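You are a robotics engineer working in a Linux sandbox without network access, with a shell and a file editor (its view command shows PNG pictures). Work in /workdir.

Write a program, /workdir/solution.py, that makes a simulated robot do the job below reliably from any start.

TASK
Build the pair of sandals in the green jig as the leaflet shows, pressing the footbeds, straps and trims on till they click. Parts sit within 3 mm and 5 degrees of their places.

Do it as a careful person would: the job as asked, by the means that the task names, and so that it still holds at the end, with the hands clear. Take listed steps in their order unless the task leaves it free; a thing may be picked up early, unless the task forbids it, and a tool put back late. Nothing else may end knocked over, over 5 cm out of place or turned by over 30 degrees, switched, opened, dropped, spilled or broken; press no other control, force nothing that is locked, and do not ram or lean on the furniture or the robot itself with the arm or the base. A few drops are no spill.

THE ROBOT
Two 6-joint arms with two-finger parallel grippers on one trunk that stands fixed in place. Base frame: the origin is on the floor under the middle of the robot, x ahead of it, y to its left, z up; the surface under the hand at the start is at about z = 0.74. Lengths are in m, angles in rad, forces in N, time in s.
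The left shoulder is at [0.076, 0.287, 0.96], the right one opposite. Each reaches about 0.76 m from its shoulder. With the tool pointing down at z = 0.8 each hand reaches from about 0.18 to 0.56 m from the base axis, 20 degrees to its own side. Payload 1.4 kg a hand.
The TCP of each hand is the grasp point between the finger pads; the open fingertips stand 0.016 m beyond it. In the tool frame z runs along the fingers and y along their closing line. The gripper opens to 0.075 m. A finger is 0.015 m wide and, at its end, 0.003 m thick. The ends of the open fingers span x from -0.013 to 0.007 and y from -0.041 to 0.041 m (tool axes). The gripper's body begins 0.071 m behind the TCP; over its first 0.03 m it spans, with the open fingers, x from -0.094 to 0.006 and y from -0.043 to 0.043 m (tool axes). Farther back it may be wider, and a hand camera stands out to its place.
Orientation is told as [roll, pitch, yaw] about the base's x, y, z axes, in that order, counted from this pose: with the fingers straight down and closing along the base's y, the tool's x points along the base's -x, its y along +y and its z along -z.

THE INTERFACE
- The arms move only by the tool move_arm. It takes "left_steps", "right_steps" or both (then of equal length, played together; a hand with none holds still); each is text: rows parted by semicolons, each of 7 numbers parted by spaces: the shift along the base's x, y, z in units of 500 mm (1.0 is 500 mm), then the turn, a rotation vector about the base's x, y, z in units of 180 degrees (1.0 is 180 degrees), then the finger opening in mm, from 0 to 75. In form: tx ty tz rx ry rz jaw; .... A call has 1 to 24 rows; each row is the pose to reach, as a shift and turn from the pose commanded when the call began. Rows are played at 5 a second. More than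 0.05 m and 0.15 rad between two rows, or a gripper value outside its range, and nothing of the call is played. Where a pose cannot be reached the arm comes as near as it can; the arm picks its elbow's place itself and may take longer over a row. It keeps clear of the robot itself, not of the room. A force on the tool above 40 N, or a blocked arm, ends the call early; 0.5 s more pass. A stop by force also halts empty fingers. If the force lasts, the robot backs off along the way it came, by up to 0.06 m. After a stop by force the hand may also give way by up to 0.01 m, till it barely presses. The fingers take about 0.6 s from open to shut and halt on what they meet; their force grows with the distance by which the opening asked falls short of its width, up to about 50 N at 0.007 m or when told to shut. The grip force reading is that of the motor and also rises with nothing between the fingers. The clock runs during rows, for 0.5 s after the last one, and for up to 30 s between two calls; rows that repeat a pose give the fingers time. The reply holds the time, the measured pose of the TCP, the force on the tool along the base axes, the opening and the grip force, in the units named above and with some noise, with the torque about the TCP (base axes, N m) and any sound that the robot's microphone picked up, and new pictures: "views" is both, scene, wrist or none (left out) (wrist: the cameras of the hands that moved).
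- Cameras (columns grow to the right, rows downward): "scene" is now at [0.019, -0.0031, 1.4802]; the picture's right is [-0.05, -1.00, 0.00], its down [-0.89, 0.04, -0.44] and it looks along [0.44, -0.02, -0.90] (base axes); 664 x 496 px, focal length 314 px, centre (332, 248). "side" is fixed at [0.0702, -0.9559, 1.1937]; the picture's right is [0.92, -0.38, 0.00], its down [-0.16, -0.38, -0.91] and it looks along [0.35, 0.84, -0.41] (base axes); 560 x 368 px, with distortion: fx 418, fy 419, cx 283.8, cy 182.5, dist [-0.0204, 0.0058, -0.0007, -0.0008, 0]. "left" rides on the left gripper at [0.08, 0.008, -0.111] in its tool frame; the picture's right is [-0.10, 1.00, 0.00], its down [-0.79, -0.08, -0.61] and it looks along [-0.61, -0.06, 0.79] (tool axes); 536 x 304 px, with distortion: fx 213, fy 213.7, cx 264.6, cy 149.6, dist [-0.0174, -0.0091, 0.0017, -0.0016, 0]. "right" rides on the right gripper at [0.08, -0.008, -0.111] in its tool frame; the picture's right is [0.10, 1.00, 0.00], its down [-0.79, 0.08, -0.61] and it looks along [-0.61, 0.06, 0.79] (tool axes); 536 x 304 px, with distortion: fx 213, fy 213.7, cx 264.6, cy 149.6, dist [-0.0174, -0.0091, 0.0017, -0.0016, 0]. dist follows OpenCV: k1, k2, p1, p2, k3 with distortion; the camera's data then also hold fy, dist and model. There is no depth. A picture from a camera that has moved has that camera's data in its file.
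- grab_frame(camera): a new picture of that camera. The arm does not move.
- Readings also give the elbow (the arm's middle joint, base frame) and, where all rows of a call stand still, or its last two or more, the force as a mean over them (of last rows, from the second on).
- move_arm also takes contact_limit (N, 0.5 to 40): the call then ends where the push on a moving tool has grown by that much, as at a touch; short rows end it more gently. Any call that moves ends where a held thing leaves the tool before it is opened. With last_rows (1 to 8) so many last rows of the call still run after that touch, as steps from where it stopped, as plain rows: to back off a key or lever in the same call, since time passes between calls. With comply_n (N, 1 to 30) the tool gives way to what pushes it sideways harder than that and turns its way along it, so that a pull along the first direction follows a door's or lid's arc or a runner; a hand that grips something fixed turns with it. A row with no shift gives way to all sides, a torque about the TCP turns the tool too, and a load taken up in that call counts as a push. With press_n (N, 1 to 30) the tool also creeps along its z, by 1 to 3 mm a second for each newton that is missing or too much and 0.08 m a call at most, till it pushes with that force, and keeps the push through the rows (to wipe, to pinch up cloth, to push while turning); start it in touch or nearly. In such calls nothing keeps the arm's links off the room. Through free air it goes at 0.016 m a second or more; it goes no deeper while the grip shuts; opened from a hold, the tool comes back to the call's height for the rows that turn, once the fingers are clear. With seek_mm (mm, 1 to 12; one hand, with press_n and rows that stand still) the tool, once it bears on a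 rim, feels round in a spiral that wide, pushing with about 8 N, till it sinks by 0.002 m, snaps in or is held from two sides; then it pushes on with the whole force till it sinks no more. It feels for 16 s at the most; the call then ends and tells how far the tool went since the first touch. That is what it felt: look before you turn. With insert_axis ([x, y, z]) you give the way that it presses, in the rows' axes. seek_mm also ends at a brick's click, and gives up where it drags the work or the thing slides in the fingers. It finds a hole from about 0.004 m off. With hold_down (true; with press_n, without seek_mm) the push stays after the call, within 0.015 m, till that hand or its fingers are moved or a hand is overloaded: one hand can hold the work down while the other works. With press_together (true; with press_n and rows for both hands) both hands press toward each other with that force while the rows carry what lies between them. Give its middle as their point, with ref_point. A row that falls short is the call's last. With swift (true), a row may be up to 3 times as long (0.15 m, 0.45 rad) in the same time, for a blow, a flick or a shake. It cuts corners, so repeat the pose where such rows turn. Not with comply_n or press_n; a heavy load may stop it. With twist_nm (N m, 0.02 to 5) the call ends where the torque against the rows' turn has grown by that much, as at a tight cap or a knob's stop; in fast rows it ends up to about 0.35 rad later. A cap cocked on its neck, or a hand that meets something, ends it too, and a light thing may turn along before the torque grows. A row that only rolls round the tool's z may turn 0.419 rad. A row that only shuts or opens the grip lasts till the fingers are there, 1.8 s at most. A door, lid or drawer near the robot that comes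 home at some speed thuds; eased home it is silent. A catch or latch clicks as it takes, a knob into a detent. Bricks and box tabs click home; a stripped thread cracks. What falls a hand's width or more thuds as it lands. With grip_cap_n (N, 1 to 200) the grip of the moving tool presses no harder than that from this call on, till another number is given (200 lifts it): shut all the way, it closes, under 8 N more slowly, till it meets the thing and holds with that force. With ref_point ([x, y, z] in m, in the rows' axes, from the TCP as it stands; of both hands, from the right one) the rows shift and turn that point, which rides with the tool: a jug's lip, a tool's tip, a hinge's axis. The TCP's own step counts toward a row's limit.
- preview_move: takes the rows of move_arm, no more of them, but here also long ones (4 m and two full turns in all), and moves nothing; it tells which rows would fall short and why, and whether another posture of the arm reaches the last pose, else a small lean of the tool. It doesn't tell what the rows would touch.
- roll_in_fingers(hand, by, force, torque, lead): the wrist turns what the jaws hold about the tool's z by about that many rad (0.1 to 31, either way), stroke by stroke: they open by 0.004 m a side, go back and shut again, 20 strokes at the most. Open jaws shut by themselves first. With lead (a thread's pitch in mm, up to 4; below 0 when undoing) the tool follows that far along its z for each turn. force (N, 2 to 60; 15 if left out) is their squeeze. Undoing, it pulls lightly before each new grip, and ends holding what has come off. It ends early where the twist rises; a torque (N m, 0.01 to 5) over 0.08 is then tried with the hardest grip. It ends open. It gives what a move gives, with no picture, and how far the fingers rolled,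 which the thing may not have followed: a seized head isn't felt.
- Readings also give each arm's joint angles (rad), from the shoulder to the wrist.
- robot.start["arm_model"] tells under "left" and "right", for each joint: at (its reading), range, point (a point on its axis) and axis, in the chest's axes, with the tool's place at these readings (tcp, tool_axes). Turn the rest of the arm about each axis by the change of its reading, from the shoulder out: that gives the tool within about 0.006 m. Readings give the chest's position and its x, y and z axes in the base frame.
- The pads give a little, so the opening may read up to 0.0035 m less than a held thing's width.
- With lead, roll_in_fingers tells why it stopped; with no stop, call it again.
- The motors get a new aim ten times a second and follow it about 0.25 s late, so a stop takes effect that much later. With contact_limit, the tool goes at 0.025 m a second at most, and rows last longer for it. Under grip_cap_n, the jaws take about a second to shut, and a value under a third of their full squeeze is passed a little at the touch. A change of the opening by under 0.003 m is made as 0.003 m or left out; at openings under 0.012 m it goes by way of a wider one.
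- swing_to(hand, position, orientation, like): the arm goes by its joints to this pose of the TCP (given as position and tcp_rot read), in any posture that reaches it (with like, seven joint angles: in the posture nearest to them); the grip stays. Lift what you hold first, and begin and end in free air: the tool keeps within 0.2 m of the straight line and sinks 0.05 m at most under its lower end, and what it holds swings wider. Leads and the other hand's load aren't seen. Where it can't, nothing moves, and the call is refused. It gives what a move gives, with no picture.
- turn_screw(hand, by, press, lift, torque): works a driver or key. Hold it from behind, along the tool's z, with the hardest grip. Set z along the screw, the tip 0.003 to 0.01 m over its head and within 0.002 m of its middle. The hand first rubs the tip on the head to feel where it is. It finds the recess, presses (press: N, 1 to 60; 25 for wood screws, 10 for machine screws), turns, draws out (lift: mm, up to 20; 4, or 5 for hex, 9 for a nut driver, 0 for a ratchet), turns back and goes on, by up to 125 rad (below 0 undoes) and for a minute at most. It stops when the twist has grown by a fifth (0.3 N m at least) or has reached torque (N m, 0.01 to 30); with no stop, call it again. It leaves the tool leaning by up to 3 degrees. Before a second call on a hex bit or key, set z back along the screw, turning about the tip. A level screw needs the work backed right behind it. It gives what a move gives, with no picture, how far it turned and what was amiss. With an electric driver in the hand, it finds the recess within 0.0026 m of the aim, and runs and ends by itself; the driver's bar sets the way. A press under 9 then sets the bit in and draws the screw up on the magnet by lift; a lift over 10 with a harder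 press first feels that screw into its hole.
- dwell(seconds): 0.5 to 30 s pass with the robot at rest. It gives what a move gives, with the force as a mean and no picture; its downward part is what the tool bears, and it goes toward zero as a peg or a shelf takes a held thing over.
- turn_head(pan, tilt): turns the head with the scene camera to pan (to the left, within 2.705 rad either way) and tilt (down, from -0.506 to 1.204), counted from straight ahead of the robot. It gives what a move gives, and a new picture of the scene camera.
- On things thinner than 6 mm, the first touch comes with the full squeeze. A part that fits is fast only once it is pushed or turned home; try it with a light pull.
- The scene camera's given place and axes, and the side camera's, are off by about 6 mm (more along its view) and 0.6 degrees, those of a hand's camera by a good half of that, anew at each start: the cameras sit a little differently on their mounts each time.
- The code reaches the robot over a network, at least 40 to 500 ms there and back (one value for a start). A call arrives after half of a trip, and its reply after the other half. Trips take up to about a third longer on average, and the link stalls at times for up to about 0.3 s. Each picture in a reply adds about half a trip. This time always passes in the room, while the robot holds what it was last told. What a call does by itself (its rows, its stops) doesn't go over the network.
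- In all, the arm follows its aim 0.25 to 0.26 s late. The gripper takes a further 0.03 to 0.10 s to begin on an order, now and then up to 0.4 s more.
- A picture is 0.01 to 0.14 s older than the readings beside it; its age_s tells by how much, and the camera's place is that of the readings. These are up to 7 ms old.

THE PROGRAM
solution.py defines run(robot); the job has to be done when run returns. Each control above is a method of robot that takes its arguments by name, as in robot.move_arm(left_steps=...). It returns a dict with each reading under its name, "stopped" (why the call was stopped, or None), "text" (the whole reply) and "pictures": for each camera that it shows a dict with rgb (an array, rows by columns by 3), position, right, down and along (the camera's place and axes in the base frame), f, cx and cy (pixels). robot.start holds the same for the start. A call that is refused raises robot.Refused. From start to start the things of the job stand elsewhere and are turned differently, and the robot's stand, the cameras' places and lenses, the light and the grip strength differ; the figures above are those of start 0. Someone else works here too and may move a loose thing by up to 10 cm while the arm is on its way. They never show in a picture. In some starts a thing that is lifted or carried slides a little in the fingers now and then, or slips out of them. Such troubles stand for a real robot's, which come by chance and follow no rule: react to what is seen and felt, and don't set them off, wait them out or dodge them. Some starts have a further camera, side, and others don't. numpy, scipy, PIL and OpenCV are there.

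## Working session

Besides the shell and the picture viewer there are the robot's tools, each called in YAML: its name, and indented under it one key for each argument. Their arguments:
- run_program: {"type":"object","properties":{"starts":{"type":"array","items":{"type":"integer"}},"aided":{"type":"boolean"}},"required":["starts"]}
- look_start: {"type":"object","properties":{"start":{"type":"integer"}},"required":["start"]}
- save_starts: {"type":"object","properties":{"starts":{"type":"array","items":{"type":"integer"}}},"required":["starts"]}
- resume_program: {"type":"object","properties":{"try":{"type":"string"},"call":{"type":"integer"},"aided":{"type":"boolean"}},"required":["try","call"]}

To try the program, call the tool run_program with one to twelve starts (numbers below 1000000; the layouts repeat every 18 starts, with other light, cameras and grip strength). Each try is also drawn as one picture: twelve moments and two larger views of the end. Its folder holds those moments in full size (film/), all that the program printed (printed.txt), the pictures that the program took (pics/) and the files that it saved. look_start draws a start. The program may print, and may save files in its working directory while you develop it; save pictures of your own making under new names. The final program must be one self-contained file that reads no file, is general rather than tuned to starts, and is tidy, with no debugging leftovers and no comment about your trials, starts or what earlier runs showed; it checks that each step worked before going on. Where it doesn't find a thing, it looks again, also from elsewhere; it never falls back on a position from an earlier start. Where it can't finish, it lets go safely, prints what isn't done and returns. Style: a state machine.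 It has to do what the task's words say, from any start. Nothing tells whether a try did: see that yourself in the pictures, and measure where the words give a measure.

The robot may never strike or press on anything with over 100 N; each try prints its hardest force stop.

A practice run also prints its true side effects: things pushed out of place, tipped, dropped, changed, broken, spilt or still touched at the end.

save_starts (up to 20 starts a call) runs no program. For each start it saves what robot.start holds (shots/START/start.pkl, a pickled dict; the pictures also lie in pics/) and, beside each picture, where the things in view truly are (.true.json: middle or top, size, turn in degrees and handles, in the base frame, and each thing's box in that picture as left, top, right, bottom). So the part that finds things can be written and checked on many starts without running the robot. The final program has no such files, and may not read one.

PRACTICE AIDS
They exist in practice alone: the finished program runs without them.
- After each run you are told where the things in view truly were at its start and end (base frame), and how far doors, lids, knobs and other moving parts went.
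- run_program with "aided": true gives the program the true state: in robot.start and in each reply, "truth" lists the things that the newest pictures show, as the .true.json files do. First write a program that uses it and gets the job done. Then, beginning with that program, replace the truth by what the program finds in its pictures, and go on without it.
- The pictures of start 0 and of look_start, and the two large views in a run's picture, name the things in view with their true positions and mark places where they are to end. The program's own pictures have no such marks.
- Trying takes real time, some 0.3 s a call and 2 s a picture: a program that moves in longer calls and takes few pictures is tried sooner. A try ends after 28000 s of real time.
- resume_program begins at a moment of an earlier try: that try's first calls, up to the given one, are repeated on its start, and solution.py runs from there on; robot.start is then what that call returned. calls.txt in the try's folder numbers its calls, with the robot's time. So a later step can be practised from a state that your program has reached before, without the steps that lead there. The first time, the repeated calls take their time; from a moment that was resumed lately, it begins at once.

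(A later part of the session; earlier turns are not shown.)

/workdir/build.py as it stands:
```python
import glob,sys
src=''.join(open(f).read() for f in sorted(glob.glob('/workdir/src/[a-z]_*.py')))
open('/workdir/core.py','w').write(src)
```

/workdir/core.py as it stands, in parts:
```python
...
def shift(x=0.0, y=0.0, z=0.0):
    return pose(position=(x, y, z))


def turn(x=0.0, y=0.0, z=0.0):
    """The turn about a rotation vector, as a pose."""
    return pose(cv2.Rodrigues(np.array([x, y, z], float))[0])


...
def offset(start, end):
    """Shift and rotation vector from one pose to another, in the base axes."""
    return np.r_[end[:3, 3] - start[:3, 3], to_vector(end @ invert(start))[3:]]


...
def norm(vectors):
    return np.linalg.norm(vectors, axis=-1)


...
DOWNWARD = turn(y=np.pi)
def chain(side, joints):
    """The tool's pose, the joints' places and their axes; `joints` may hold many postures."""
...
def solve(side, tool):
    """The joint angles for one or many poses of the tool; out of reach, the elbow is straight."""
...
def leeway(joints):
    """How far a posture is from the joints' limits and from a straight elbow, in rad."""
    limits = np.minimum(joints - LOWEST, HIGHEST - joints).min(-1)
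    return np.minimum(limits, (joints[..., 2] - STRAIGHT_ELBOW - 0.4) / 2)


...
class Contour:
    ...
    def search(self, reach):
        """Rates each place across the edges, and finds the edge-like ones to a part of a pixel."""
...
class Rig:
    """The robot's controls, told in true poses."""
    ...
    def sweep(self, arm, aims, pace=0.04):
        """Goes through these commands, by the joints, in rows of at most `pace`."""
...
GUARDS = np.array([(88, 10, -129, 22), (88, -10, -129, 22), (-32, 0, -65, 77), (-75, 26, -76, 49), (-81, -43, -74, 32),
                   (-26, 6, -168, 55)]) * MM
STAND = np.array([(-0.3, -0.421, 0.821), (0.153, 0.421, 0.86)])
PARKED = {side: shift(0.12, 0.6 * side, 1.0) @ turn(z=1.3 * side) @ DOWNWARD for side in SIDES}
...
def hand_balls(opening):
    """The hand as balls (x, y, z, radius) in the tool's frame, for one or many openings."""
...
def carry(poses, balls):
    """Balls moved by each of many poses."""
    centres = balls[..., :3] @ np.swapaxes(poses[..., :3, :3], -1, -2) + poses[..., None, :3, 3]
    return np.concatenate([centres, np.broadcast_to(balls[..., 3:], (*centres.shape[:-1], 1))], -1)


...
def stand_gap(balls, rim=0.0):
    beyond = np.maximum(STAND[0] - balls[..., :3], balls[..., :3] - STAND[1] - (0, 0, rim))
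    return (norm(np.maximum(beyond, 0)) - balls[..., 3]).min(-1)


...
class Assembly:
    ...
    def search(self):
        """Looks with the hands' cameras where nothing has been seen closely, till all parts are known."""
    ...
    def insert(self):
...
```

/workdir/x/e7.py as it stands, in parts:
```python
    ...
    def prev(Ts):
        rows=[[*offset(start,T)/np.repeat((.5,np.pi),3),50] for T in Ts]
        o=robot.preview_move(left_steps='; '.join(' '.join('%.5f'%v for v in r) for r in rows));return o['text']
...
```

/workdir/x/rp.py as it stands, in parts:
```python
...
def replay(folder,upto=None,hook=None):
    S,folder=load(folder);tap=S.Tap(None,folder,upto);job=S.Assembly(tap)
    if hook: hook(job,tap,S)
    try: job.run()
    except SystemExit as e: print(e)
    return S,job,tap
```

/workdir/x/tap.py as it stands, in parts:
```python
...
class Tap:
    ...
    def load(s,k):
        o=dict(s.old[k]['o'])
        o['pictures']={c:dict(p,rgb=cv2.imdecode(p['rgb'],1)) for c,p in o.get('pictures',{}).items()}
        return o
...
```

```bash
cd /workdir && grep -v "    fit" runs/027_start12/trace.txt | cut -c1-130 | head -60; grep -h '!!' runs/027_start{3,7}/trace.txt | cut -c1-140; cat x/lg.py x/rp.py
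```

```text
   5   10s survey missing instep flower buckle dome cpu 26
  34  103s calibrate missing instep flower buckle dome cpu 25
  36  128s search missing flower buckle dome cpu 4
  39  138s search missing dome cpu 2
  41  143s search missing  cpu 1
  41  143s search missing  cpu 0
  41  143s choose EARLY buckle side -1 arm -1 at [ 198.  -151.   744.4] tilt 22 cpu 1
  44  154s approach  cpu 1
  47  157s     lower [ 0.2  0.5  0.4  1.1  1.9 -3.3]
  50  162s take  cpu 0
  51  162s inspect rest w=42.5 cpu 1
  57  172s rest  cpu 0
  57  172s choose EARLY buckle side 1 arm -1 at [184.3   7.  744.4] tilt 30 cpu 1
  58  176s !! approach the right arm fell short of its aim
  58  176s approach  cpu 0
  60  178s recover  cpu 0
  60  178s search missing  cpu 0
  60  178s choose EARLY buckle side 1 arm -1 at [184.3   7.  744.4] tilt 30 cpu 1
  61  180s !! approach the right arm fell short of its aim
  61  180s approach  cpu 0
  63  182s recover  cpu 0
  63  182s search missing  cpu 0
  63  182s choose EARLY buckle side 1 arm -1 at [184.3   7.  744.4] tilt 30 cpu 1
  64  184s !! approach the right arm fell short of its aim
  64  184s approach  cpu 0
  66  186s recover  cpu 0
  66  186s search missing  cpu 0
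  66  186s choose EARLY buckle side 1 arm -1 at [184.3   7.  744.4] tilt 30 cpu 1
  67  189s !! approach the right arm fell short of its aim
  67  189s approach  cpu 0
  69  191s recover  cpu 0
  69  191s search missing  cpu 0
  69  191s choose EARLY buckle side 1 arm -1 at [184.3   7.  744.4] tilt 30 cpu 1
  70  193s !! approach the right arm fell short of its aim
  70  193s approach  cpu 0
  72  195s recover  cpu 0
  72  195s search missing  cpu 0
  72  195s choose EARLY buckle side 1 arm -1 at [184.3   7.  744.4] tilt 30 cpu 1
  73  198s !! approach the right arm fell short of its aim
  73  198s approach  cpu 0
  75  200s recover  cpu 0
  75  200s search missing  cpu 0
  75  200s choose EARLY buckle side 1 arm -1 at [184.3   7.  744.4] tilt 30 cpu 1
  76  202s !! approach the right arm fell short of its aim
  76  202s approach  cpu 0
  78  204s recover  cpu 0
  78  204s search missing  cpu 0
  78  204s choose EARLY buckle side 1 arm -1 at [184.3   7.  744.4] tilt 30 cpu 1
  79  206s !! approach the right arm fell short of its aim
  79  206s approach  cpu 0
  81  209s recover  cpu 0
  81  209s search missing  cpu 0
  81  209s choose EARLY buckle side 1 arm -1 at [184.3   7.  744.4] tilt 30 cpu 1
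  82  211s !! approach the right arm fell short of its aim
  82  211s approach  cpu 0
  83  216s !! finish the right arm fell short of its aim
  83  216s finish  cpu 0
 140  307s !! insert the cork does not go into its place
 174  358s !! insert the cork does not go into its place
 248  476s !! verify the cork does not sit in its place
 425  807s !! approach the instep is not where it was seen
 512  960s !! insert the instep does not go into its place
 545 1011s !! insert the instep does not go into its place
 583 1067s !! insert the instep does not go into its place
 621 1124s !! insert the instep does not go into its place
 658 1178s !! insert the instep does not go into its place
 696 1234s !! insert the instep does not go into its place
 731 1287s !! insert the instep does not go into its place
 766 1340s !! insert the instep does not go into its place
 800 1393s !! insert the instep does not go into its place
 143  310s !! verify the cork does not sit in its place
 171  352s !! verify the cork does not sit in its place
 196  392s !! verify the cork does not sit in its place
 223  432s !! verify the cork does not sit in its place
 251  474s !! verify the cork does not sit in its place
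 298  533s !! insert the cork does not go into its place
 337  580s !! insert the cork does not go into its place
 372  625s !! insert the cork does not go into its place
 411  673s !! insert the cork does not go into its place
import pickle,sys,numpy as np
np.set_printoptions(precision=1,suppress=True,linewidth=200)
L=pickle.load(open('/workdir/runs/%s/log.pkl'%sys.argv[1],'rb'))
for k in range(int(sys.argv[2]),min(int(sys.argv[3])+1,len(L))):
    e=L[k];o=e['o'];a=e['a']
    h='left' if 'left_steps' in a or a.get('hand')=='left' or a.get('camera')=='left' else 'right'
    rows=a.get(h+'_steps','')
    x={k:v for k,v in a.items() if not k.endswith('_steps')}
    if h+'_position' in o:
        print(k,'%.1f'%o['clock'],e['n'],h,rows.count(';')+1 if rows else '',x if e['n']!='swing_to' else '',np.array(o[h+'_position'])*1000,'w %.1f g %.0f'%(o[h+'_grip_width']*1000,o[h+'_finger_force']),'f',np.array(o[h+'_contact_force']),o.get('stopped') or '',[l for l in o['text'].split('\n') if 'heard' in l] or '')
    else: print(k,e['n'],x)
# replay(folder,upto) -> (module, job, tap): replays a log with the run's own solution.py; hook(job,tap,S) may patch things
import sys,os,pickle,importlib.util,hashlib
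def load(folder):
    folder='/workdir/runs/'+folder
    spec=importlib.util.spec_from_file_location('sol',folder+'/solution.py');S=importlib.util.module_from_spec(spec);sys.modules['sol']=S;spec.loader.exec_module(S)
    return S,folder
def replay(folder,upto=None,hook=None):
    S,folder=load(folder);tap=S.Tap(None,folder,upto);job=S.Assembly(tap)
    if hook: hook(job,tap,S)
    try: job.run()
    except SystemExit as e: print(e)
    return S,job,tap
```

```bash
cd /workdir && cat > v/stops.py <<'E'
import pickle,glob,collections
for f in sorted(glob.glob('runs/02[3-7]*/log.pkl')):
    L=pickle.load(open(f,'rb'))
    c=[(k,l['n'],str(l['o'].get('stopped'))[:60]) for k,l in enumerate(L) if l['o'].get('stopped')]
    snd=collections.Counter(w for l in L for w in __import__('re').findall(r'heard: ([^\n]*)',l['o'].get('text','')))
    print(f,len(L),c,dict(snd))
E
python3 v/stops.py
```

```text
runs/023_start3/log.pkl 473 [(230, 'move_arm', 'stopped in row 7 (right hand): the arm was blocked (hand on '), (245, 'move_arm', 'stopped in row 7 (right hand): the arm was blocked (hand on '), (258, 'move_arm', 'stopped in row 7 (right hand): the arm was blocked (hand on '), (337, 'move_arm', 'stopped in row 4 (right hand): the arm was blocked (hand on '), (353, 'move_arm', 'stopped in row 4 (right hand): the arm was blocked (hand on '), (370, 'move_arm', 'stopped in row 4 (right hand): the arm was blocked (hand on '), (386, 'move_arm', 'stopped in row 4 (right hand): the arm was blocked (hand on '), (403, 'move_arm', 'stopped in row 4 (right hand): the arm was blocked (hand on '), (419, 'move_arm', 'stopped in row 5 (right hand): the arm was blocked (hand on '), (435, 'move_arm', 'stopped in row 4 (right hand): the arm was blocked (hand on '), (453, 'move_arm', 'stopped in row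 4 (right hand): the arm was blocked (hand on '), (469, 'move_arm', 'stopped in row 4 (right hand): the arm was blocked (hand on ')] {'snap': 3}
runs/023_start7/log.pkl 390 [] {'snap': 4}
runs/026_start3/log.pkl 196 [(57, 'move_arm', 'stopped in row 6 (left hand): the held thing left the tool; ')] {}
runs/027_start11/log.pkl 1597 [(1109, 'move_arm', 'stopped in row 12 (right hand): the arm was blocked; the com')] {'snap': 11}
runs/027_start12/log.pkl 84 [] {}
runs/027_start3/log.pkl 806 [] {'snap': 5}
runs/027_start7/log.pkl 417 [] {}
```

```bash
cd /workdir && cat > v/t12.py <<'E'
import sys;sys.path.insert(0,'/workdir/x')
import rp,numpy as np
np.set_printoptions(precision=3,suppress=True,linewidth=200)
def hook(job,tap,S):
    play=job.rig.play
    def p(arm,postures,**k):
        k0=len(tap.log);q0=arm.joints.copy()
        try: play(arm,postures,**k)
        finally:
            if k0>=57:
                print('call',k0,'from',q0,'got',arm.joints)
                P=np.array(postures);T=S.chain(arm.side,P)[0]
                g=S.stand_gap(S.carry(T,S.GUARDS))
                for q,t,x in zip(P,T,g): print('   ',q,t[:3,3],'%.3f'%x)
                print(tap.log[-1]['o']['text'][:600])
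    job.rig.play=p
rp.replay('027_start12',61,hook)
E
OMP_NUM_THREADS=1 python3 v/t12.py
```

```text
call 57 from [-0.6  0.8  0.2  1.  -0.   0. ] got [-0.6  0.7  0.2  1.1 -0.   0. ]
    [-0.6  0.8  0.2  1.  -0.   0. ] [ 0.3 -0.5  0.8] 0.085
    [-0.6  0.8  0.2  1.  -0.   0. ] [ 0.3 -0.5  0.8] 0.090
    [-0.6  0.8  0.2  1.1 -0.   0. ] [ 0.3 -0.5  0.8] 0.093
    [-0.6  0.8  0.2  1.1 -0.   0. ] [ 0.3 -0.5  0.8] 0.093
    [-0.6  0.7  0.2  1.1 -0.   0. ] [ 0.3 -0.5  0.8] 0.093
    [-0.6  0.7  0.2  1.1 -0.   0. ] [ 0.3 -0.5  0.8] 0.093
    [-0.6  0.7  0.2  1.1 -0.   0. ] [ 0.3 -0.5  0.8] 0.093
clock: 171.9
left_position: [0.1182, 0.5959, 1.0054]
left_tcp_rot: [0.04, -0.011, 1.245]
left_contact_force: [-0.3, -0.3, 0.1]
left_moment: [0.0, 0.0, -0.03]
left_grip_width: 0.075
left_finger_force: 0.2
left_joint angles: [-1.342, 0.274, 0.0, 1.41, 1.443, 1.609, -0.096]
left_elbow: [0.0809, 0.3891, 1.2141]
right_position: [0.2643, -0.4491, 0.8126]
right_tcp_rot: [-0.009, 0.447, -0.635]
right_contact_force: [-0.7, 0.4, -0.4]
right_moment: [-0.05, -0.03, 0.03]
right_grip_width: 0.0546
right_finger_force: 0.1
right_joint angles: [-0.628, 0.716, 0.0, 1.728, 1.145, 1.576, 0.007]
right_elbow: [0.21
call 58 from [-0.6  0.7  0.2  1.1 -0.   0. ] got [0.8 0.5 0.4 0.8 0.5 1.4]
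    [-0.6  0.6  0.1  1.2 -0.   0. ] [ 0.3 -0.4  0.8] 0.096
    [-0.5  0.6  0.1  1.2  0.   0.1] [ 0.3 -0.4  0.8] 0.105
    [-0.4  0.6  0.2  1.2  0.1  0.2] [ 0.3 -0.4  0.8] 0.118
    [-0.3  0.6  0.2  1.1  0.1  0.3] [ 0.3 -0.4  0.8] 0.130
    [-0.2  0.6  0.2  1.1  0.2  0.4] [ 0.3 -0.3  0.8] 0.138
    [-0.1  0.6  0.2  1.1  0.2  0.5] [ 0.3 -0.3  0.8] 0.143
    [-0.   0.6  0.3  1.   0.2  0.6] [ 0.3 -0.2  0.8] 0.143
    [0.1 0.6 0.3 1.  0.3 0.7] [ 0.3 -0.2  0.8] 0.139
    [0.2 0.6 0.3 1.  0.3 0.8] [ 0.3 -0.2  0.8] 0.131
    [0.3 0.5 0.3 1.  0.3 0.9] [ 0.3 -0.1  0.8] 0.120
    [0.4 0.5 0.3 0.9 0.4 1. ] [ 0.3 -0.1  0.8] 0.105
    [0.5 0.5 0.4 0.9 0.4 1.1] [ 0.3 -0.1  0.8] 0.086
    [0.6 0.5 0.4 0.9 0.5 1.2] [ 0.2 -0.   0.8] 0.064
    [0.7 0.5 0.4 0.8 0.5 1.3] [ 0.2 -0.   0.8] 0.039
    [0.8 0.5 0.4 0.8 0.5 1.4] [0.2 0.  0.8] 0.012
    [0.8 0.6 0.5 0.7 0.5 1.4] [0.2 0.  0.8] 0.010
clock: 176.1
left_position: [0.1181, 0.5959, 1.0054]
left_tcp_rot: [0.04, -0.011, 1.245]
left_contact_force: [-1.0, 0.3, -0.3]
left_moment: [0.02, -0.03, 0.01]
left_grip_width: 0.075
left_finger_force: 0.0
left_joint angles: [-1.342, 0.274, 0.0, 1.41, 1.443, 1.609, -0.098]
left_elbow: [0.0809, 0.3891, 1.2141]
right_position: [0.1952, 0.0005, 0.8416]
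right_tcp_rot: [-0.086, 0.548, -0.71]
right_contact_force: [2.3, 1.7, -0.7]
right_moment: [-0.01, -0.02, 0.06]
right_grip_width: 0.0446
right_finger_force: 0.1
right_joint angles: [0.768, 0.501, 0.0, 1.99, 0.806, 1.037, 1.414]
right_elbow: [0.1661,
Setback: the right arm fell short of its aim
call 60 from [0.8 0.5 0.4 0.8 0.5 1.4] got [0.8 0.4 0.4 0.9 0.5 1.4]
    [0.8 0.5 0.4 0.8 0.5 1.4] [0.2 0.  0.9] 0.020
    [0.8 0.5 0.4 0.9 0.5 1.4] [0.2 0.  0.9] 0.023
    [0.8 0.4 0.4 0.9 0.5 1.4] [0.2 0.  0.9] 0.026
    [0.8 0.4 0.4 0.9 0.5 1.4] [0.2 0.  0.9] 0.030
clock: 178.3
left_position: [0.1182, 0.5959, 1.0055]
left_tcp_rot: [0.04, -0.011, 1.245]
left_contact_force: [0.4, 0.5, -0.8]
left_moment: [0.0, 0.01, -0.03]
left_grip_width: 0.075
left_finger_force: 0.1
left_joint angles: [-1.342, 0.274, 0.0, 1.41, 1.443, 1.609, -0.098]
left_elbow: [0.0809, 0.3891, 1.2141]
right_position: [0.1951, -0.0003, 0.8732]
right_tcp_rot: [-0.087, 0.55, -0.71]
right_contact_force: [0.3, -0.8, -0.3]
right_moment: [0.01, -0.01, -0.02]
right_grip_width: 0.0446
right_finger_force: 0.0
right_joint angles: [0.766, 0.429, 0.0, 1.948, 0.922, 1.035, 1.41]
right_elbow: [0.1541, 
call 61 from [0.8 0.4 0.4 0.9 0.5 1.4] got [0.8 0.4 0.4 0.9 0.5 1.4]
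    [0.8 0.4 0.4 1.  0.5 1.4] [0.2 0.  0.9] 0.036
    [0.8 0.4 0.4 1.  0.5 1.4] [0.2 0.  0.9] 0.033
    [0.8 0.4 0.4 1.  0.5 1.4] [0.2 0.  0.9] 0.031
    [0.8 0.5 0.4 0.8 0.5 1.4] [0.2 0.  0.8] 0.015
    [0.8 0.6 0.5 0.7 0.5 1.4] [0.2 0.  0.8] 0.009
clock: 180.2
left_position: [0.1182, 0.5959, 1.0055]
left_tcp_rot: [0.04, -0.011, 1.245]
left_contact_force: [0.1, 0.2, -0.3]
left_moment: [0.01, 0.02, 0.0]
left_grip_width: 0.075
left_finger_force: 0.2
left_joint angles: [-1.342, 0.274, 0.0, 1.41, 1.443, 1.609, -0.098]
left_elbow: [0.0809, 0.3891, 1.2141]
right_position: [0.1918, 0.005, 0.8674]
right_tcp_rot: [-0.086, 0.555, -0.71]
right_contact_force: [-1.0, 0.1, -0.2]
right_moment: [-0.01, 0.0, 0.03]
right_grip_width: 0.0446
right_finger_force: 0.0
right_joint angles: [0.782, 0.445, 0.0, 1.957, 0.888, 1.028, 1.428]
right_elbow: [0.1549, -0.
Setback: the right arm fell short of its aim
log ends
```

```bash
cd /workdir && ls x; cat x/p2.py | head -70; grep -l preview x/*.py runs/*/solution.py; cat x/pv.py
```

```text
b1.py
b2.py
b3.py
ba.py
ba1.py
ba2.py
c1.py
c2.py
c3.py
cv0.py
d1.py
d2.py
d3.py
d4.py
d5.py
dev.py
dump.py
e1.py
e10.py
e2.py
e3.py
e4.py
e5.py
e6.py
e7.py
e8.py
e9.py
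f1.py
f2.py
f3.py
f4.py
f5.py
f6.py
g1.py
g2.py
g3.py
g4.py
h1.py
h2.py
j1.py
k5.py
k6.py
k7.py
kin1.py
kin2.py
kin3.py
kin4.py
lay.py
lg.py
lib0.py
p1.py
p2.py
p3.py
pv.py
q1.py
q2.py
q3.py
q4.py
q5.py
qa.sh
r1.py
r2.py
r3.py
r4.py
r5.py
r6.py
r7.py
r8.py
r9.py
rp.py
s1.py
s2.py
s3.py
s4.py
s5.py
s6.py
s7.py
s8.py
sf.py
t1.py
t2.py
t3.py
t4.py
tap.py
import sys;sys.path.insert(0,'/workdir')
from core import *
import pickle
from scipy.optimize import minimize
np.set_printoptions(precision=3,suppress=True,linewidth=160)
X,Y=pickle.load(open('v/self.pkl','rb'))
def clear(p):
    xf,yh,z0,z1=p[:4];c=p[4:].reshape(-1,4);P=np.einsum('nij,kj->kni',X[:,:3],np.c_[c[:,:3],np.ones(len(c))])
    g=np.stack([P[...,0]-xf,abs(P[...,1])-yh,np.maximum(z0-P[...,2],P[...,2]-z1)],-1)
    return norm(np.maximum(g,0))+np.minimum(g.max(-1),0)-c[:,3:]
def loss(p,p0,w): 
    d=-.002*np.log(np.exp(-clear(p)/.002).sum(0));m=np.where(Y,d,-d)/w;return np.log1p(np.logaddexp(0,m)).sum()+((p-p0)**2).sum()/.03**2
for p0 in ([.12,.42,.89,.92, .08,0,-.11,.065, -.02,0,-.15,.08],[.12,.42,.89,.92, .08,0,-.11,.065,0,0,-.12,.07, -.06,.04,-.1,.06,-.06,-.04,-.1,.06,-.04,0,-.17,.07]):
    p=p0=np.array(p0)
    for w in (.01,.004,.002): p=minimize(loss,p,args=(p0,w)).x
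    D=clear(p);d=D.min(0);print(p[:4],'\n',p[4:].reshape(-1,4),np.bincount(D.argmin(0)[Y==1]))
    print('wrong',((d<0)!=Y).sum(),'hit d pct',np.percentile(d[Y==1],[50,90,97,100]),'free',np.percentile(d[Y==0],[0,3,10]))
x/e7.py
x/e8.py
runs/017_start3/solution.py
runs/018_start3/solution.py
runs/019_start3/solution.py
runs/020_start3/solution.py
runs/021_start3/solution.py
# pv.py run cols scale call... : pictures from a run's log (the last picture at or before each call)
from lay import *
import sys
log=pickle.load(open('/workdir/runs/%s/log.pkl'%sys.argv[1],'rb'));z=float(sys.argv[3]);ims=[]
for k in map(int,sys.argv[4:]):
    while not log[k]['o'].get('pictures'): k-=1
    for c,p in log[k]['o']['pictures'].items():
        im=cv2.imdecode(p['rgb'],1)
        if c!='scene': im=im[::-1,::-1]
        ims.append(label(cv2.resize(im,None,fx=z,fy=z,interpolation=cv2.INTER_CUBIC),'%d %s'%(k,c)))
sheet(ims,int(sys.argv[2]))
```

```bash
cd /workdir && cat x/e7.py; echo ----; cat x/e8.py; echo ----; cat x/lib0.py | head -60; ls -la runs/01[7-9]* runs/02[01]* | head -60
```

```text
def run(robot):
    rig=Rig(robot);a=rig.arms[1];out=[];b=rig.arms[-1]
    rig.sweep(b,[solve(-1,shift(.12,-.6,1.0)@turn(z=-1.3)@DOWNWARD)])
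    start=chain(1,a.aim)[0];rng=np.random.default_rng(0)
    def prev(Ts):
        rows=[[*offset(start,T)/np.repeat((.5,np.pi),3),50] for T in Ts]
        o=robot.preview_move(left_steps='; '.join(' '.join('%.5f'%v for v in r) for r in rows));return o['text']
    while len(out)<450:
        x,y=rng.uniform(.14,.3),rng.uniform(-.15,.6);az=np.arctan2(y-.3,x-.06);yaw=az+rng.uniform(-2,2);t=rng.uniform(-.5,.6)
        G=turn(z=yaw)@turn(y=-t)@DOWNWARD
        Ts=[shift(x+.12,y,.95)@G]+[shift(x+d,y,.756)@G for d in np.linspace(.12,0,13)]
        if leeway(solve(1,np.array(Ts))).min()<.02: continue
        out.append((Ts,prev(Ts)))
    pickle.dump(out,open('prev.pkl','wb'))
----
def run(robot):
    rig=Rig(robot);out=[]
    start={s:chain(s,a.aim)[0] for s,a in rig.arms.items()}
    for kind,side,T,W in pickle.load(open('/workdir/v/hand.pkl','rb')):
        ds=[.12,.09,.07,.05,.04,.03,.02,.01,0,-.01,-.02]
        rows={side:[T[side]@shift(z=-.06)]+[T[side]]*len(ds),-side:[T[-side]@shift(z=-.12)]+[T[-side]@shift(z=-d) for d in ds]}
        txt={NAMES[s]+'_steps':'; '.join(' '.join('%.5f'%v for v in [*offset(start[s],t)/np.repeat((.5,np.pi),3),W[s]*1000]) for t in rows[s]) for s in SIDES}
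        try: o=robot.preview_move(**txt)['text']
        except robot.Refused as e: o='REF '+str(e)
        out.append((kind,side,rows,W,o))
    pickle.dump(out,open('prev.pkl','wb'))
----
import numpy as np, pickle, time, os
from scipy.spatial.transform import Rotation as Ro
np.set_printoptions(precision=4,suppress=True,linewidth=160)
R0=np.diag([-1.,1,-1])
def rv(v): return Ro.from_rotvec(v).as_matrix()
def lg(R): return Ro.from_matrix(R).as_rotvec()
def Rx(a): return rv([a,0,0])
def Ry(a): return rv([0,a,0])
def Rz(a): return rv([0,0,a])
def rpy(r,p,y): return Rz(y)@Ry(p)@Rx(r)@R0
RREF=np.array([[0,0,1.],[0,1,0],[-1,0,0]])
SG={'left':1,'right':-1}
LO=np.array([-2.58,-1.536,0.035,-1.536,-1.536,-2.059]);HI=np.array([2.58,2.059,3.054,1.536,1.536,2.059])
def fk(h,q):
    R=Rz(q[0]);p=np.array([.06,.3*SG[h],.96])+R@[.02,0,0]
    R=R@Ry(q[1]);p=p+R@[0,0,.264]
    R=R@Ry(q[2]-np.pi/2);p=p+R@[.245,0,.06]
    R=R@Ry(q[3]);p=p+R@[.074,0,0]
    R=R@Rz(q[4])@Rx(q[5]);p=p+R@[.1663,0,-.044]
    return p,R@RREF
def q_of(h,j):
    s=SG[h];return np.array([-s*j[0],j[1],j[3],j[4],s*(j[5]-np.pi/2),-s*j[6]])
def ik(h,p,R):
    W=p-R@[.044,0,.1663]-[.06,.3*SG[h],.96]
    az=np.arctan2(W[1],W[0]);M=Rz(-az)@R@RREF.T
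    b=np.arcsin(np.clip(M[1,0],-1,1));ph=np.arctan2(-M[2,0],M[0,0])
    N=(Ry(ph)@Rz(b)).T@M;ro=np.arctan2(N[2,1],N[1,1])
    r=np.hypot(W[0],W[1])-.02-.074*np.cos(ph);z=W[2]+.074*np.sin(ph)
    a,c=.264,np.hypot(.245,.06);d=np.hypot(r,z)
    cs=(d*d-a*a-c*c)/(2*a*c)
    if abs(cs)>1: return None
    e=np.arccos(cs);q2=np.arctan2(r,z)-np.arctan2(c*np.sin(e),a+c*np.cos(e))
    q3=e+np.arctan2(.06,.245)
    return np.array([az,q2,q3,ph-q2-q3+np.pi/2,b,ro])
def ok(q,m=0.03): return q is not None and np.all(q>LO+m) and np.all(q<HI-m)
class Bot:
    def __init__(s,robot):
        s.r=robot;s.log=[];s.last=robot.start;s.cmd={};s.jaw={}
        for h in SG: s.cmd[h]=s.pose(h);s.jaw[h]=75
        s.rec('start',{},robot.start)
    def rec(s,n,a,o,tag=None):
        s.last=o;d=dict(o);s.log.append(dict(n=n,a=a,o=d,cmd={h:s.cmd[h] for h in SG},tag=tag,t=time.time()))
    def call(s,n,tag=None,**a):
        o=getattr(s.r,n)(**a);s.rec(n,a,o,tag);return o
    def pose(s,h): return np.array(s.last[h+'_position']),rpy(*s.last[h+'_tcp_rot'])
    def q(s,h): return q_of(h,s.last[h+'_joint angles'])
    def rows(s,h,poses,jaw=None,tag=None,**kw):
        if jaw is not None: s.jaw[h]=jaw
        while poses:
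            ch,poses=poses[:24],poses[24:]
            p0,Rr=s.cmd[h]
            t='; '.join(' '.join('%.6f'%x for x in [*((p-p0)/.5),*(lg(R@Rr.T)/np.pi),s.jaw[h]]) for p,R in ch)
            s.cmd[h]=ch[-1]
            k=dict(kw)
            if poses: k.pop('views',None)
            o=s.call('move_arm',tag=tag,**{h+'_steps':t},**k)
            if o['stopped']: print('STOP',o['stopped']);s.cmd[h]=s.pose(h);break
        return o
    def line(s,h,p,R=None,step=.04,hold=0,**kw):
        p0,Rr=s.cmd[h];R=Rr if R is None else R;p=np.array(p,float);w=lg(R@Rr.T)
runs/017_start3:
total 1048
drwxr-xr-x  4 agent agent    4096 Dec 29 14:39 .
drwxr-xr-x 34 agent agent    4096 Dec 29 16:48 ..
-rw-r--r--  1 agent agent     147 Jan  1  1970 calls.txt
drwxr-xr-x  2 agent agent    4096 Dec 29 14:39 film
-rw-r--r--  1 agent agent 1000443 Jan  1  1970 film.png
drwxr-xr-x  2 agent agent    4096 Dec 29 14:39 pics
-rw-r--r--  1 agent agent    1486 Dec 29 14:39 printed.txt
-rw-r--r--  1 agent agent   44013 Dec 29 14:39 solution.py

runs/018_start3:
total 1036
drwxr-xr-x  4 agent agent   4096 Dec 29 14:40 .
drwxr-xr-x 34 agent agent   4096 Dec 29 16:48 ..
drwxr-xr-x  2 agent agent   4096 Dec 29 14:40 film
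-rw-r--r--  1 agent agent 991640 Jan  1  1970 film.png
drwxr-xr-x  2 agent agent   4096 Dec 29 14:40 pics
-rw-r--r--  1 agent agent    398 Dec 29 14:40 printed.txt
-rw-r--r--  1 agent agent  44239 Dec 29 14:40 solution.py

runs/019_start3:
total 2268
drwxr-xr-x  4 agent agent    4096 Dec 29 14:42 .
drwxr-xr-x 34 agent agent    4096 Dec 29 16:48 ..
-rw-r--r--  1 agent agent   10760 Jan  1  1970 calls.txt
drwxr-xr-x  2 agent agent    4096 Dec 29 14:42 film
-rw-r--r--  1 agent agent 1175601 Jan  1  1970 film.png
drwxr-xr-x  2 agent agent    4096 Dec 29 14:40 pics
-rw-r--r--  1 agent agent 1066216 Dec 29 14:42 prev.pkl
-rw-r--r--  1 agent agent       0 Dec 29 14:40 printed.txt
-rw-r--r--  1 agent agent   44271 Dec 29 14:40 solution.py

runs/020_start3:
total 1064
drwxr-xr-x  4 agent agent   4096 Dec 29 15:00 .
drwxr-xr-x 34 agent agent   4096 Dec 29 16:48 ..
drwxr-xr-x  2 agent agent   4096 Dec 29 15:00 film
-rw-r--r--  1 agent agent 991665 Jan  1  1970 film.png
drwxr-xr-x  2 agent agent   4096 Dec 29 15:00 pics
-rw-r--r--  1 agent agent    512 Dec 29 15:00 printed.txt
-rw-r--r--  1 agent agent  71503 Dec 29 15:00 solution.py

runs/021_start3:
total 1800
drwxr-xr-x  4 agent agent    4096 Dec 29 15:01 .
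drwxr-xr-x 34 agent agent    4096 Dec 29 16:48 ..
-rw-r--r--  1 agent agent    4893 Jan  1  1970 calls.txt
drwxr-xr-x  2 agent agent    4096 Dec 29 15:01 film
-rw-r--r--  1 agent agent 1219403 Jan  1  1970 film.png
drwxr-xr-x  2 agent agent    4096 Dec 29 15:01 pics
-rw-r--r--  1 agent agent  523359 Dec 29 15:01 prev.pkl
-rw-r--r--  1 agent agent       0 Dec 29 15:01 printed.txt
-rw-r--r--  1 agent agent   71503 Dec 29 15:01 solution.py
```

```bash
cd /workdir && cat > x/e11.py <<'E'
def run(robot):
    import pickle
    rig=Rig(robot);out=[];rng=np.random.default_rng(0)
    for s in (-1,1):
        a=rig.arms[s];b=rig.arms[-s]
        rig.sweep(b,[solve(-s,PARKED[-s])]);rig.sweep(a,[solve(s,shift(.33,.1*s,.95)@DOWNWARD)])
        start=chain(s,a.aim)[0];n=0
        while n<500:
            x,y=rng.uniform(.16,.27),s*rng.uniform(-.12,.3);az=np.arctan2(y-.3*s,x-.06);yaw=az+rng.uniform(-2,2);t=rng.uniform(-.85,.3)
            G=turn(z=yaw)@turn(y=-t)@DOWNWARD;w=rng.uniform(20,55)
            Ts=[shift(x+.1,y,.93)@G]+[shift(x,y,z)@G for z in np.linspace(.91,.75,17)]
            q=solve(s,np.array(Ts))
            if leeway(q[8:]).min()<.02 or leeway(q).min()<-.1: continue
            g=stand_gap(carry(np.array(Ts),GUARDS))
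            if g.min()<-.02 or g.min()>.05: continue
            rows=[[*offset(start,T)/np.repeat((.5,np.pi),3),w] for T in Ts]
            o=robot.preview_move(**{a.name+'_steps':'; '.join(' '.join('%.5f'%v for v in r) for r in rows)})
            out.append((s,w,Ts,o['text']));n+=1
    pickle.dump(out,open('prev.pkl','wb'))
E
python3 build.py; cat core.py x/e11.py > solution.py; python3 -c "import solution"
```

```text
(no output)
```

run_program:
  starts: [12]
  aided: true

```text
start 12: the program ran to its end; ended at 88 s after 1004 calls; force stops 0; side effects: none; picture: runs/028_start12/film.png
truly, at the start (base frame, m): left outsole middle [0.37, 0.137, 0.757], turned -89.0 degrees; left cork platform middle [0.417, -0.353, 0.75], turned 97.0 degrees; right outsole middle [0.403, -0.229, 0.757], turned -88.0 degrees; right cork platform middle [0.453, 0.288, 0.75], turned 99.0 degrees; left footbed middle [0.419, 0.495, 0.745], turned 20.0 degrees; toe strap middle [0.267, 0.251, 0.752], turned 130.0 degrees; leather flower middle [0.179, 0.279, 0.745], turned 157.0 degrees; instep strap middle [0.198, 0.161, 0.753], turned 175.0 degrees; dress buckle middle [0.193, -0.149, 0.744], turned -30.0 degrees; ankle strap middle [0.232, 0.439, 0.751], turned 74.0 degrees; dome stud middle [0.245, 0.354, 0.746], turned -133.0 degrees; right footbed middle [0.357, -0.517, 0.745], turned 108.0 degrees; toe strap middle [0.213, -0.27, 0.752], turned 22.0 degrees; leather flower middle [0.208, -0.343, 0.745], turned -177.0 degrees; instep strap middle [0.182, -0.447, 0.753], turned 91.0 degrees; dress buckle middle [0.18, 0.012, 0.744], turned 141.0 degrees
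truly, at the end (base frame, m): left outsole middle [0.37, 0.137, 0.757], turned -89.0 degrees; left cork platform middle [0.417, -0.353, 0.75], turned 97.0 degrees; right outsole middle [0.403, -0.229, 0.757], turned -88.0 degrees; right cork platform middle [0.453, 0.288, 0.75], turned 99.0 degrees; left footbed middle [0.419, 0.495, 0.745], turned 20.0 degrees; toe strap middle [0.267, 0.251, 0.752], turned 130.0 degrees; leather flower middle [0.179, 0.279, 0.745], turned 157.0 degrees; instep strap middle [0.198, 0.161, 0.753], turned 175.0 degrees; dress buckle middle [0.193, -0.149, 0.744], turned -30.0 degrees; ankle strap middle [0.232, 0.439, 0.751], turned 74.0 degrees; dome stud middle [0.245, 0.354, 0.746], turned -133.0 degrees; right footbed middle [0.357, -0.517, 0.745], turned 108.0 degrees; toe strap middle [0.213, -0.27, 0.752], turned 22.0 degrees; leather flower middle [0.208, -0.343, 0.745], turned -177.0 degrees; instep strap middle [0.182, -0.447, 0.753], turned 91.0 degrees; dress buckle middle [0.18, 0.012, 0.744], turned 141.0 degrees
```

```bash
cd /workdir && cat > v/pr.py <<'E'
import pickle,collections,re
D=pickle.load(open('runs/028_start12/prev.pkl','rb'))
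c=collections.Counter(re.sub(r'[\d.]+','#',t)[:260] for s,w,T,t in D)
for k,n in c.most_common(6): print(n,repr(k))
print([t for s,w,T,t in D if 'short' in t][0])
E
python3 v/pr.py
```

```text
486 'every row is in reach'
48 "right hand would fall short: row #, #, #, #, #, #, #, #, #, #, #, #, # (row #: the arm would meet the robot's body; short by # m and # rad; no clear posture reaches the last pose from here; it does with the tool turned by [-#, #, #] rad about the base axes)"
29 'left hand would fall short: row # (row #: joint # at its end (# is at the shoulder); short by # m and # rad; another posture of the arm reaches the last pose)'
27 "left hand would fall short: row #, #, #, #, #, #, #, #, #, #, #, #, # (row #: the arm would meet the robot's body; short by # m and # rad; no clear posture reaches the last pose from here; it does with the tool turned by [-#, #, #] rad about the base axes)"
20 "right hand would fall short: row #, #, #, #, #, #, #, #, #, #, #, #, # (row #: the arm would meet the robot's body; short by # m and # rad; another posture of the arm reaches the last pose)"
18 "left hand would fall short: row #, #, #, #, #, #, #, #, #, #, #, #, # (row #: the arm would meet the robot's body; short by # m and # rad; another posture of the arm reaches the last pose)"
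right hand would fall short: row 6, 7, 8, 9, 10, 11, 12, 13, 14, 15, 16, 17, 18 (row 6: the arm would meet the robot's body; short by 0.008 m and 0.0 rad; no clear posture reaches the last pose from here; it does with the tool turned by [-0.244, 0.052, 0.087] rad about the base axes)
```

```bash
cd /workdir && cat > x/p4.py <<'E'
import sys;sys.path.insert(0,'/workdir')
from core import *
import pickle,re
np.set_printoptions(precision=1,suppress=True,linewidth=200)
D=pickle.load(open('/workdir/runs/028_start12/prev.pkl','rb'))
X,Y,W,S=[],[],[],[];B=[]
for s,w,Ts,t in D:
    if 'short' not in t: X+=Ts[1:];Y+=[0]*17;W+=[w]*17;S+=[s]*17;continue
    if 'body' not in t: continue
    m=re.search(r"\(row (\d+): the arm would meet the robot's body; short by ([\d.]+) m",t)
    if not m: continue
    k=int(m[1])-1;d=float(m[2])
    if k<2: continue
    X+=Ts[1:k+1];Y+=[0]*(k-1)+[1];W+=[w]*k;S+=[s]*k
    B.append((s,w,shift(z=d)@Ts[k]))
X,Y,W,S=map(np.array,(X,Y,W,S))
if __name__=='__main__':
    print(len(X),Y.sum())
    T=np.array([b[2] for b in B]);w=np.array([b[1] for b in B])
    g=stand_gap(carry(T,GUARDS));print('gap at boundary',np.percentile(g*1000,[0,5,25,50,75,95,100]))
    print('free',np.percentile(stand_gap(carry(X[Y==0],GUARDS))*1000,[0,1,5,25]))
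    hb=carry(T,hand_balls(w/1000));beyond=np.maximum(STAND[0]-hb[...,:3],hb[...,:3]-STAND[1]);d=norm(np.maximum(beyond,0))-hb[...,3]
    print('hand gap',np.percentile(d.min(1)*1000,[0,5,25,50,75,95,100]))
    for i in np.argsort(-g)[::6]:
        j=d[i].argmin();print(B[i][0],'g %.0f'%(g[i]*1000),'hand %.0f'%(d[i,j]*1000),hand_balls(w[i]/1000)[j]*1000,hb[i,j,:3]*1000,'tcp',T[i,:3,3]*1000,'q',solve(B[i][0],T[i]))
E
python3 x/p4.py
```

```text
12330 424
gap at boundary [-15.2  -4.6   0.3   3.4  18.8  26.6  67.8]
free [-15.2  -3.2   4.8  21.1]
hand gap [-11.  -10.1   3.5  16.4  25.9  33.5  63.9]
-1 g 68 hand 61 [ 4.2 18.5 14.3  1.5] [ 204.5 -239.2  895.4] tcp [ 212.4 -256.2  910. ] q [ 0.3 -0.3  0.8  1.   0.  -0. ]
1 g 37 hand 25 [  4.2 -20.1  14.3   1.5] [172.2 212.5 879. ] tcp [179.5 231.9 893. ] q [-0.4 -0.3  0.8  1.  -0.  -0.3]
-1 g 29 hand 20 [ 4.2 22.1 14.3  1.5] [ 174.1 -247.8  856.7] tcp [ 192.9 -263.7  867. ] q [ 0.3  0.3  0.6  1.2 -0.  -0.1]
1 g 27 hand 21 [  4.2 -16.6  14.3   1.5] [175.6 233.3 861.8] tcp [189.8 244.3 875. ] q [-0.4 -0.   0.8  1.   0.   0.1]
1 g 26 hand 14 [ 4.2 27.  14.3  1.5] [167.8 258.8 862.9] tcp [190.6 241.9 875. ] q [-0.  -0.   0.8  1.  -0.2 -0.6]
-1 g 26 hand 27 [ 4.2 17.  14.3  1.5] [ 181.9 -215.6  860.9] tcp [ 199.7 -220.5  874. ] q [ 0.6  0.   0.7  1.  -0.1 -0.3]
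-1 g 25 hand 23 [ 4.2 23.2 14.3  1.5] [ 177.5 -118.6  861.4] tcp [ 199.5 -126.5  876. ] q [ 0.9 -0.   0.7  0.8  0.  -0.2]
-1 g 24 hand 16 [  4.2 -19.2  14.3   1.5] [170.5 -14.4 861.6] tcp [181.4   2.6 875. ] q [1.  0.4 0.3 1.  0.2 1.2]
-1 g 24 hand 10 [  4.2 -21.1  14.3   1.5] [ 164.4 -119.9  863.7] tcp [ 179.5 -102.2  875. ] q [0.6 0.3 0.5 1.  0.3 0.9]
-1 g 23 hand 19 [ 4.2 23.5 14.3  1.5] [173.8 -57.2 862. ] tcp [197.3 -64.5 875. ] q [1.  0.5 0.2 1.2 0.  0.1]
-1 g 23 hand 12 [  4.2 -19.5  14.3   1.5] [165.8 -94.6 862.9] tcp [177.8 -77.7 876. ] q [0.8 0.2 0.6 0.9 0.2 1.1]
-1 g 22 hand 11 [  4.2 -21.4  14.3   1.5] [ 164.7 -200.8  864.4] tcp [ 184.1 -188.8  877. ] q [ 0.3 -0.1  0.9  1.   0.2  0.9]
-1 g 22 hand 20 [ 4.2 11.8 14.3  1.5] [173.8  51.7 863. ] tcp [185.8  46.9 877. ] q [ 1.2  0.6 -0.2  1.2  0.   0.4]
-1 g 21 hand 9 [  4.2 -17.3  14.3   1.5] [ 163.2 -221.6  863.8] tcp [ 177.2 -209.3  877. ] q [ 0.3 -0.1  0.9  1.   0.1  0.8]
-1 g 20 hand 14 [  4.2 -14.5  14.3   1.5] [ 167.6 -233.1  864.2] tcp [ 182.9 -227.1  877. ] q [ 0.1 -0.2  0.9  1.   0.2  0.8]
-1 g 20 hand 7 [  4.2 -19.9  14.3   1.5] [ 158.  -195.6  866.5] tcp [ 172.5 -178.3  877. ] q [0.4 0.2 0.7 1.1 0.3 0.6]
-1 g 20 hand 10 [  4.2 -13.8  14.3   1.5] [ 164.2 -153.9  862.4] tcp [ 173.1 -141.8  876. ] q [ 0.7 -0.   0.8  0.9  0.1  0.9]
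-1 g 19 hand 6 [ 4.2 22.7 14.3  1.5] [159.  -47.2 863.7] tcp [177.8 -61.6 877. ] q [1.  0.4 0.3 1.1 0.1 0.4]
-1 g 19 hand 9 [ 4.2 18.9 14.3  1.5] [ 159.8 -233.2  867.5] tcp [ 179.3 -242.5  878. ] q [ 0.5  0.2  0.6  1.2 -0.  -0.1]
1 g 18 hand 5 [ 4.2 26.6 14.3  1.5] [158.6 195.4 864.2] tcp [183.8 184.  877. ] q [-0.3 -0.2  0.9  0.9 -0.2 -1.1]
-1 g 17 hand 7 [  4.2 -12.9  14.3   1.5] [155.5 -19.2 867.6] tcp [169.7 -11.6 879. ] q [0.9 0.3 0.4 0.9 0.4 1.3]
-1 g 16 hand 7 [  0.4 -18.4  14.3   1.5] [158.4 -76.9 866.3] tcp [175.5 -65.2 877. ] q [0.6 0.4 0.5 1.  0.6 1. ]
-1 g 15 hand 17 [ 4.2 13.2 14.3  1.5] [ 170.5 -237.2  865.9] tcp [ 187.  -237.2  877. ] q [ 0.7  0.2  0.7  1.2 -0.1 -0.2]
-1 g 14 hand 3 [ -3.4 -23.5  14.3   1.5] [153.   20.2 864.7] tcp [164.5  41.  879. ] q [1.  0.5 0.2 1.  0.5 1.3]
1 g 13 hand 32 [  2.   19.5 -15.    4. ] [187.2 192.  872.4] tcp [207.3 192.2 858. ] q [-0.6 -0.2  0.9  0.9  0.2 -1.9]
-1 g 11 hand 27 [  4.2 -18.9  14.3   1.5] [ 181.7 -217.3  822.4] tcp [ 201.9 -211.6  834. ] q [0.1 0.1 0.9 0.8 0.3 0.9]
-1 g 9 hand 28 [  2.  -24.4 -15.    4. ] [ 183.7 -249.8  868.7] tcp [ 208.3 -248.7  854. ] q [ 0.2 -0.4  1.   0.9 -0.1  1.5]
1 g 8 hand 24 [  0.  -28.2 -26.    6. ] [181.4  80.9 871. ] tcp [206.6  93.5 845. ] q [-1.   0.2  0.6  0.7 -0.   0.1]
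1 g 7 hand 30 [  0.   17.8 -26.    6. ] [187.4 302.9 869.9] tcp [202.4 292.9 844. ] q [ 0.1 -0.3  1.1  0.8  0.1 -0.7]
-1 g 6 hand 30 [  0. -23. -26.   6.] [ 187.8 -192.7  870. ] tcp [ 209.  -183.6  844. ] q [ 0.4 -0.2  1.   0.8  0.   1.6]
-1 g 6 hand 34 [-83.   28.1 -60.   10. ] [197.3 -61.8 864.6] tcp [ 250.9 -103.5  783. ] q [ 0.8  0.3  0.8  0.4  0.3 -1.3]
-1 g 5 hand 26 [  0.   25.5 -26.    6. ] [ 185.  -247.5  860. ] tcp [ 204.3 -264.2  834. ] q [ 0.4 -0.2  1.   0.7  0.  -0.5]
-1 g 5 hand 23 [-83.   39.2 -60.   10. ] [ 185.1 -235.2  868.8] tcp [ 257.  -290.4  807. ] q [ 0.2 -0.1  1.1  0.6  0.  -1.8]
-1 g 4 hand 37 [ -4.   23.8 -58.   10. ] [ 197.6 -199.4  874.8] tcp [ 221.9 -202.7  817. ] q [ 0.6 -0.1  1.   0.5  0.1 -0.6]
1 g 4 hand 22 [-83.  -35.8 -60.   10. ] [183.1 -64.5 871.9] tcp [247.9 -14.  801. ] q [-1.1  0.6  0.3  0.7 -0.1  0.9]
1 g 3 hand 35 [  4.2 -11.7  14.3   1.5] [189.4 263.1 865.3] tcp [203.7 254.1 874. ] q [-0.8  0.3  0.6  1.2  0.3  0.4]
1 g 3 hand 28 [-83.  -26.9 -60.   10. ] [188.9 161.2 871.9] tcp [252.9 211.2 804. ] q [-0.6  0.   1.   0.6 -0.1  1.6]
1 g 3 hand 17 [-83. -36. -60.  10.] [175.8 134.  874.5] tcp [250.3 165.5 802. ] q [-0.7  0.1  0.9  0.6 -0.2  1.6]
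1 g 2 hand 25 [-83.  -35.1 -60.   10. ] [185.5 230.1 872.9] tcp [236.7 296.  804. ] q [-0.2 -0.1  1.1  0.6 -0.1  1.6]
-1 g 2 hand 3 [  87.    0. -121.   25.] [179.1 -36.3 868.9] tcp [ 239.8 -116.5  759. ] q [ 0.7  0.3  0.8  0.4 -0.1  1.6]
-1 g 2 hand -9 [  87.    0. -121.   25.] [ 142.6 -225.4  875.7] tcp [ 220.6 -165.1  764. ] q [ 0.7  0.3  1.   0.3 -0.   0. ]
-1 g 1 hand 28 [-83.   30.3 -60.   10. ] [183.7   6.  882.6] tcp [234.8 -40.2 801. ] q [ 1.   0.3  0.6  0.5  0.2 -1. ]
-1 g 1 hand -10 [  87.    0. -121.   25.] [124.2   0.  875.5] tcp [218.5 -29.8 764. ] q [ 1.   0.5  0.6  0.5 -0.1  1.3]
-1 g 1 hand -10 [  87.    0. -121.   25.] [131.5 -57.8 875.4] tcp [ 220.  -102.1  764. ] q [ 0.8  0.3  0.8  0.4 -0.1  1.3]
1 g 1 hand -10 [  87.    0. -121.   25.] [155.  337.6 875.2] tcp [242.6 299.  761. ] q [-0.1  0.2  1.1  0.2 -0.   0.3]
1 g 1 hand 20 [-83.  -26.3 -60.   10. ] [181.2 -15.8 870.2] tcp [259.5   0.2 801. ] q [-1.1  0.5  0.3  0.7 -0.1  1.6]
1 g 1 hand 27 [-83.  -29.5 -60.   10. ] [188.7 104.7 871.1] tcp [237.2 197.  849. ] q [-0.9  0.3  0.7  0.9  0.3  0.8]
1 g 1 hand -10 [  87.    0. -121.   25.] [151.2 204.4 874.8] tcp [235.4 236.  756. ] q [-0.2  0.3  1.   0.3  0.  -0.6]
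1 g 1 hand -10 [  87.    0. -121.   25.] [117.3  38.5 874.8] tcp [205.9   7.5 759. ] q [-1.   0.6  0.4  0.5  0.  -0.7]
1 g 1 hand -10 [  87.    0. -121.   25.] [125.7 -71.2 874.7] tcp [211.9 -56.1 754. ] q [-1.1  0.8  0.2  0.7  0.  -1.2]
1 g 1 hand 26 [ -2.  -34.1 -40.    8. ] [187.1 216.1 856.4] tcp [213.  249.4 825. ] q [-0.8  0.5  0.7  1.   0.3  0.5]
-1 g 1 hand -10 [  87.    0. -121.   25.] [ 149.9 -263.1  874.7] tcp [ 233.  -214.3  761. ] q [ 0.5  0.2  1.   0.2  0.  -0.1]
-1 g 0 hand -11 [  87.    0. -121.   25.] [ 130.9 -150.9  874.4] tcp [ 211.6 -113.   755. ] q [ 0.8  0.4  0.8  0.4 -0.   0.4]
-1 g 0 hand -11 [  87.    0. -121.   25.] [154.4 -85.9 874.3] tcp [243.8 -64.3 757. ] q [ 0.8  0.5  0.5  0.5 -0.   0.6]
1 g 0 hand 24 [-83.  -37.6 -60.   10. ] [182.8  81.  876.7] tcp [232.6 139.2 799. ] q [-0.8  0.1  0.9  0.4 -0.2  1. ]
1 g -0 hand -11 [  87.    0. -121.   25.] [112.5 136.4 874.1] tcp [210.7 100.3 768. ] q [-0.9  0.3  0.8  0.3  0.1 -0.5]
1 g -0 hand 28 [-83.  -22.4 -60.   10. ] [187.5 -29.6 875.3] tcp [237.2  50.8 830. ] q [-1.1  0.5  0.3  0.9  0.1  0.8]
1 g -1 hand -1 [  87.    0. -121.   25.] [175.4 140.7 868.5] tcp [261.7 211.9 770. ] q [-0.4  0.2  1.   0.3  0.2 -1.1]
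1 g -1 hand 29 [ -2.  -29.8 -40.    8. ] [189.5  87.7 864. ] tcp [219.4  88.  824. ] q [-1.   0.2  0.7  0.6 -0.1  0.5]
1 g -1 hand 27 [ -4.  -37.2 -58.   10. ] [189.8 283.6 863.2] tcp [226.9 272.6 806. ] q [-0.2 -0.2  1.1  0.6 -0.2  1.4]
1 g -2 hand 16 [-83.  -37.8 -60.   10. ] [176.7  88.6 869.9] tcp [258.3 151.1 833. ] q [-1.   0.2  0.7  0.8  0.2  1.1]
-1 g -2 hand 22 [-22.7 -33.4 -26.    6. ] [ 179.6 -303.3  868.1] tcp [ 207.8 -267.1  854. ] q [-0.4 -0.   1.   0.9  0.4  0.9]
-1 g -3 hand 28 [-83.   23.6 -60.   10. ] [188.5  53.5 872.6] tcp [246.  -17.1 820. ] q [ 1.1  0.6  0.2  0.9 -0.1 -0.9]
-1 g -3 hand 36 [ -4.  -25.5 -58.   10. ] [ 197.8 -235.2  869.9] tcp [ 222.8 -227.9  812. ] q [ 0.1 -0.1  1.1  0.6  0.   1.6]
1 g -4 hand 35 [-44.  -20.6 -40.    8. ] [194.4 269.3 872.9] tcp [221.  298.7 824. ] q [-0.  -0.2  1.1  0.7 -0.2  1.7]
1 g -4 hand 24 [ -4.  -29.3 -58.   10. ] [ 186.2 -103.8  867.1] tcp [200.5 -78.2 809. ] q [-1.2  0.7 -0.1  0.8  0.  -0.7]
-1 g -4 hand 32 [-30.   23.2 -40.    8. ] [ 190.4 -264.5  875. ] tcp [ 215.6 -281.6  829. ] q [ 0.1 -0.3  1.1  0.7  0.2 -1.5]
1 g -5 hand 19 [-44.  -37.2 -40.    8. ] [177.4  36.7 872.3] tcp [218.9  70.5 827. ] q [-1.   0.2  0.6  0.6 -0.1  0.7]
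1 g -5 hand -10 [  87.    0. -121.   25.] [105.  -88.  874.5] tcp [193.9 -93.6 755. ] q [-1.2  0.9 -0.1  0.8  0.  -1.1]
1 g -6 hand 2 [-3.4 21.1 14.3  1.5] [144.4  65.8 863.6] tcp [165.2  57.1 876. ] q [-0.6  0.3  0.8  0.7 -0.8 -1.3]
-1 g -8 hand -4 [  87.    0. -121.   25.] [174.   12.  859.3] tcp [255.6  84.6 758. ] q [ 1.1  0.8 -0.   0.6 -0.1  0.4]
```

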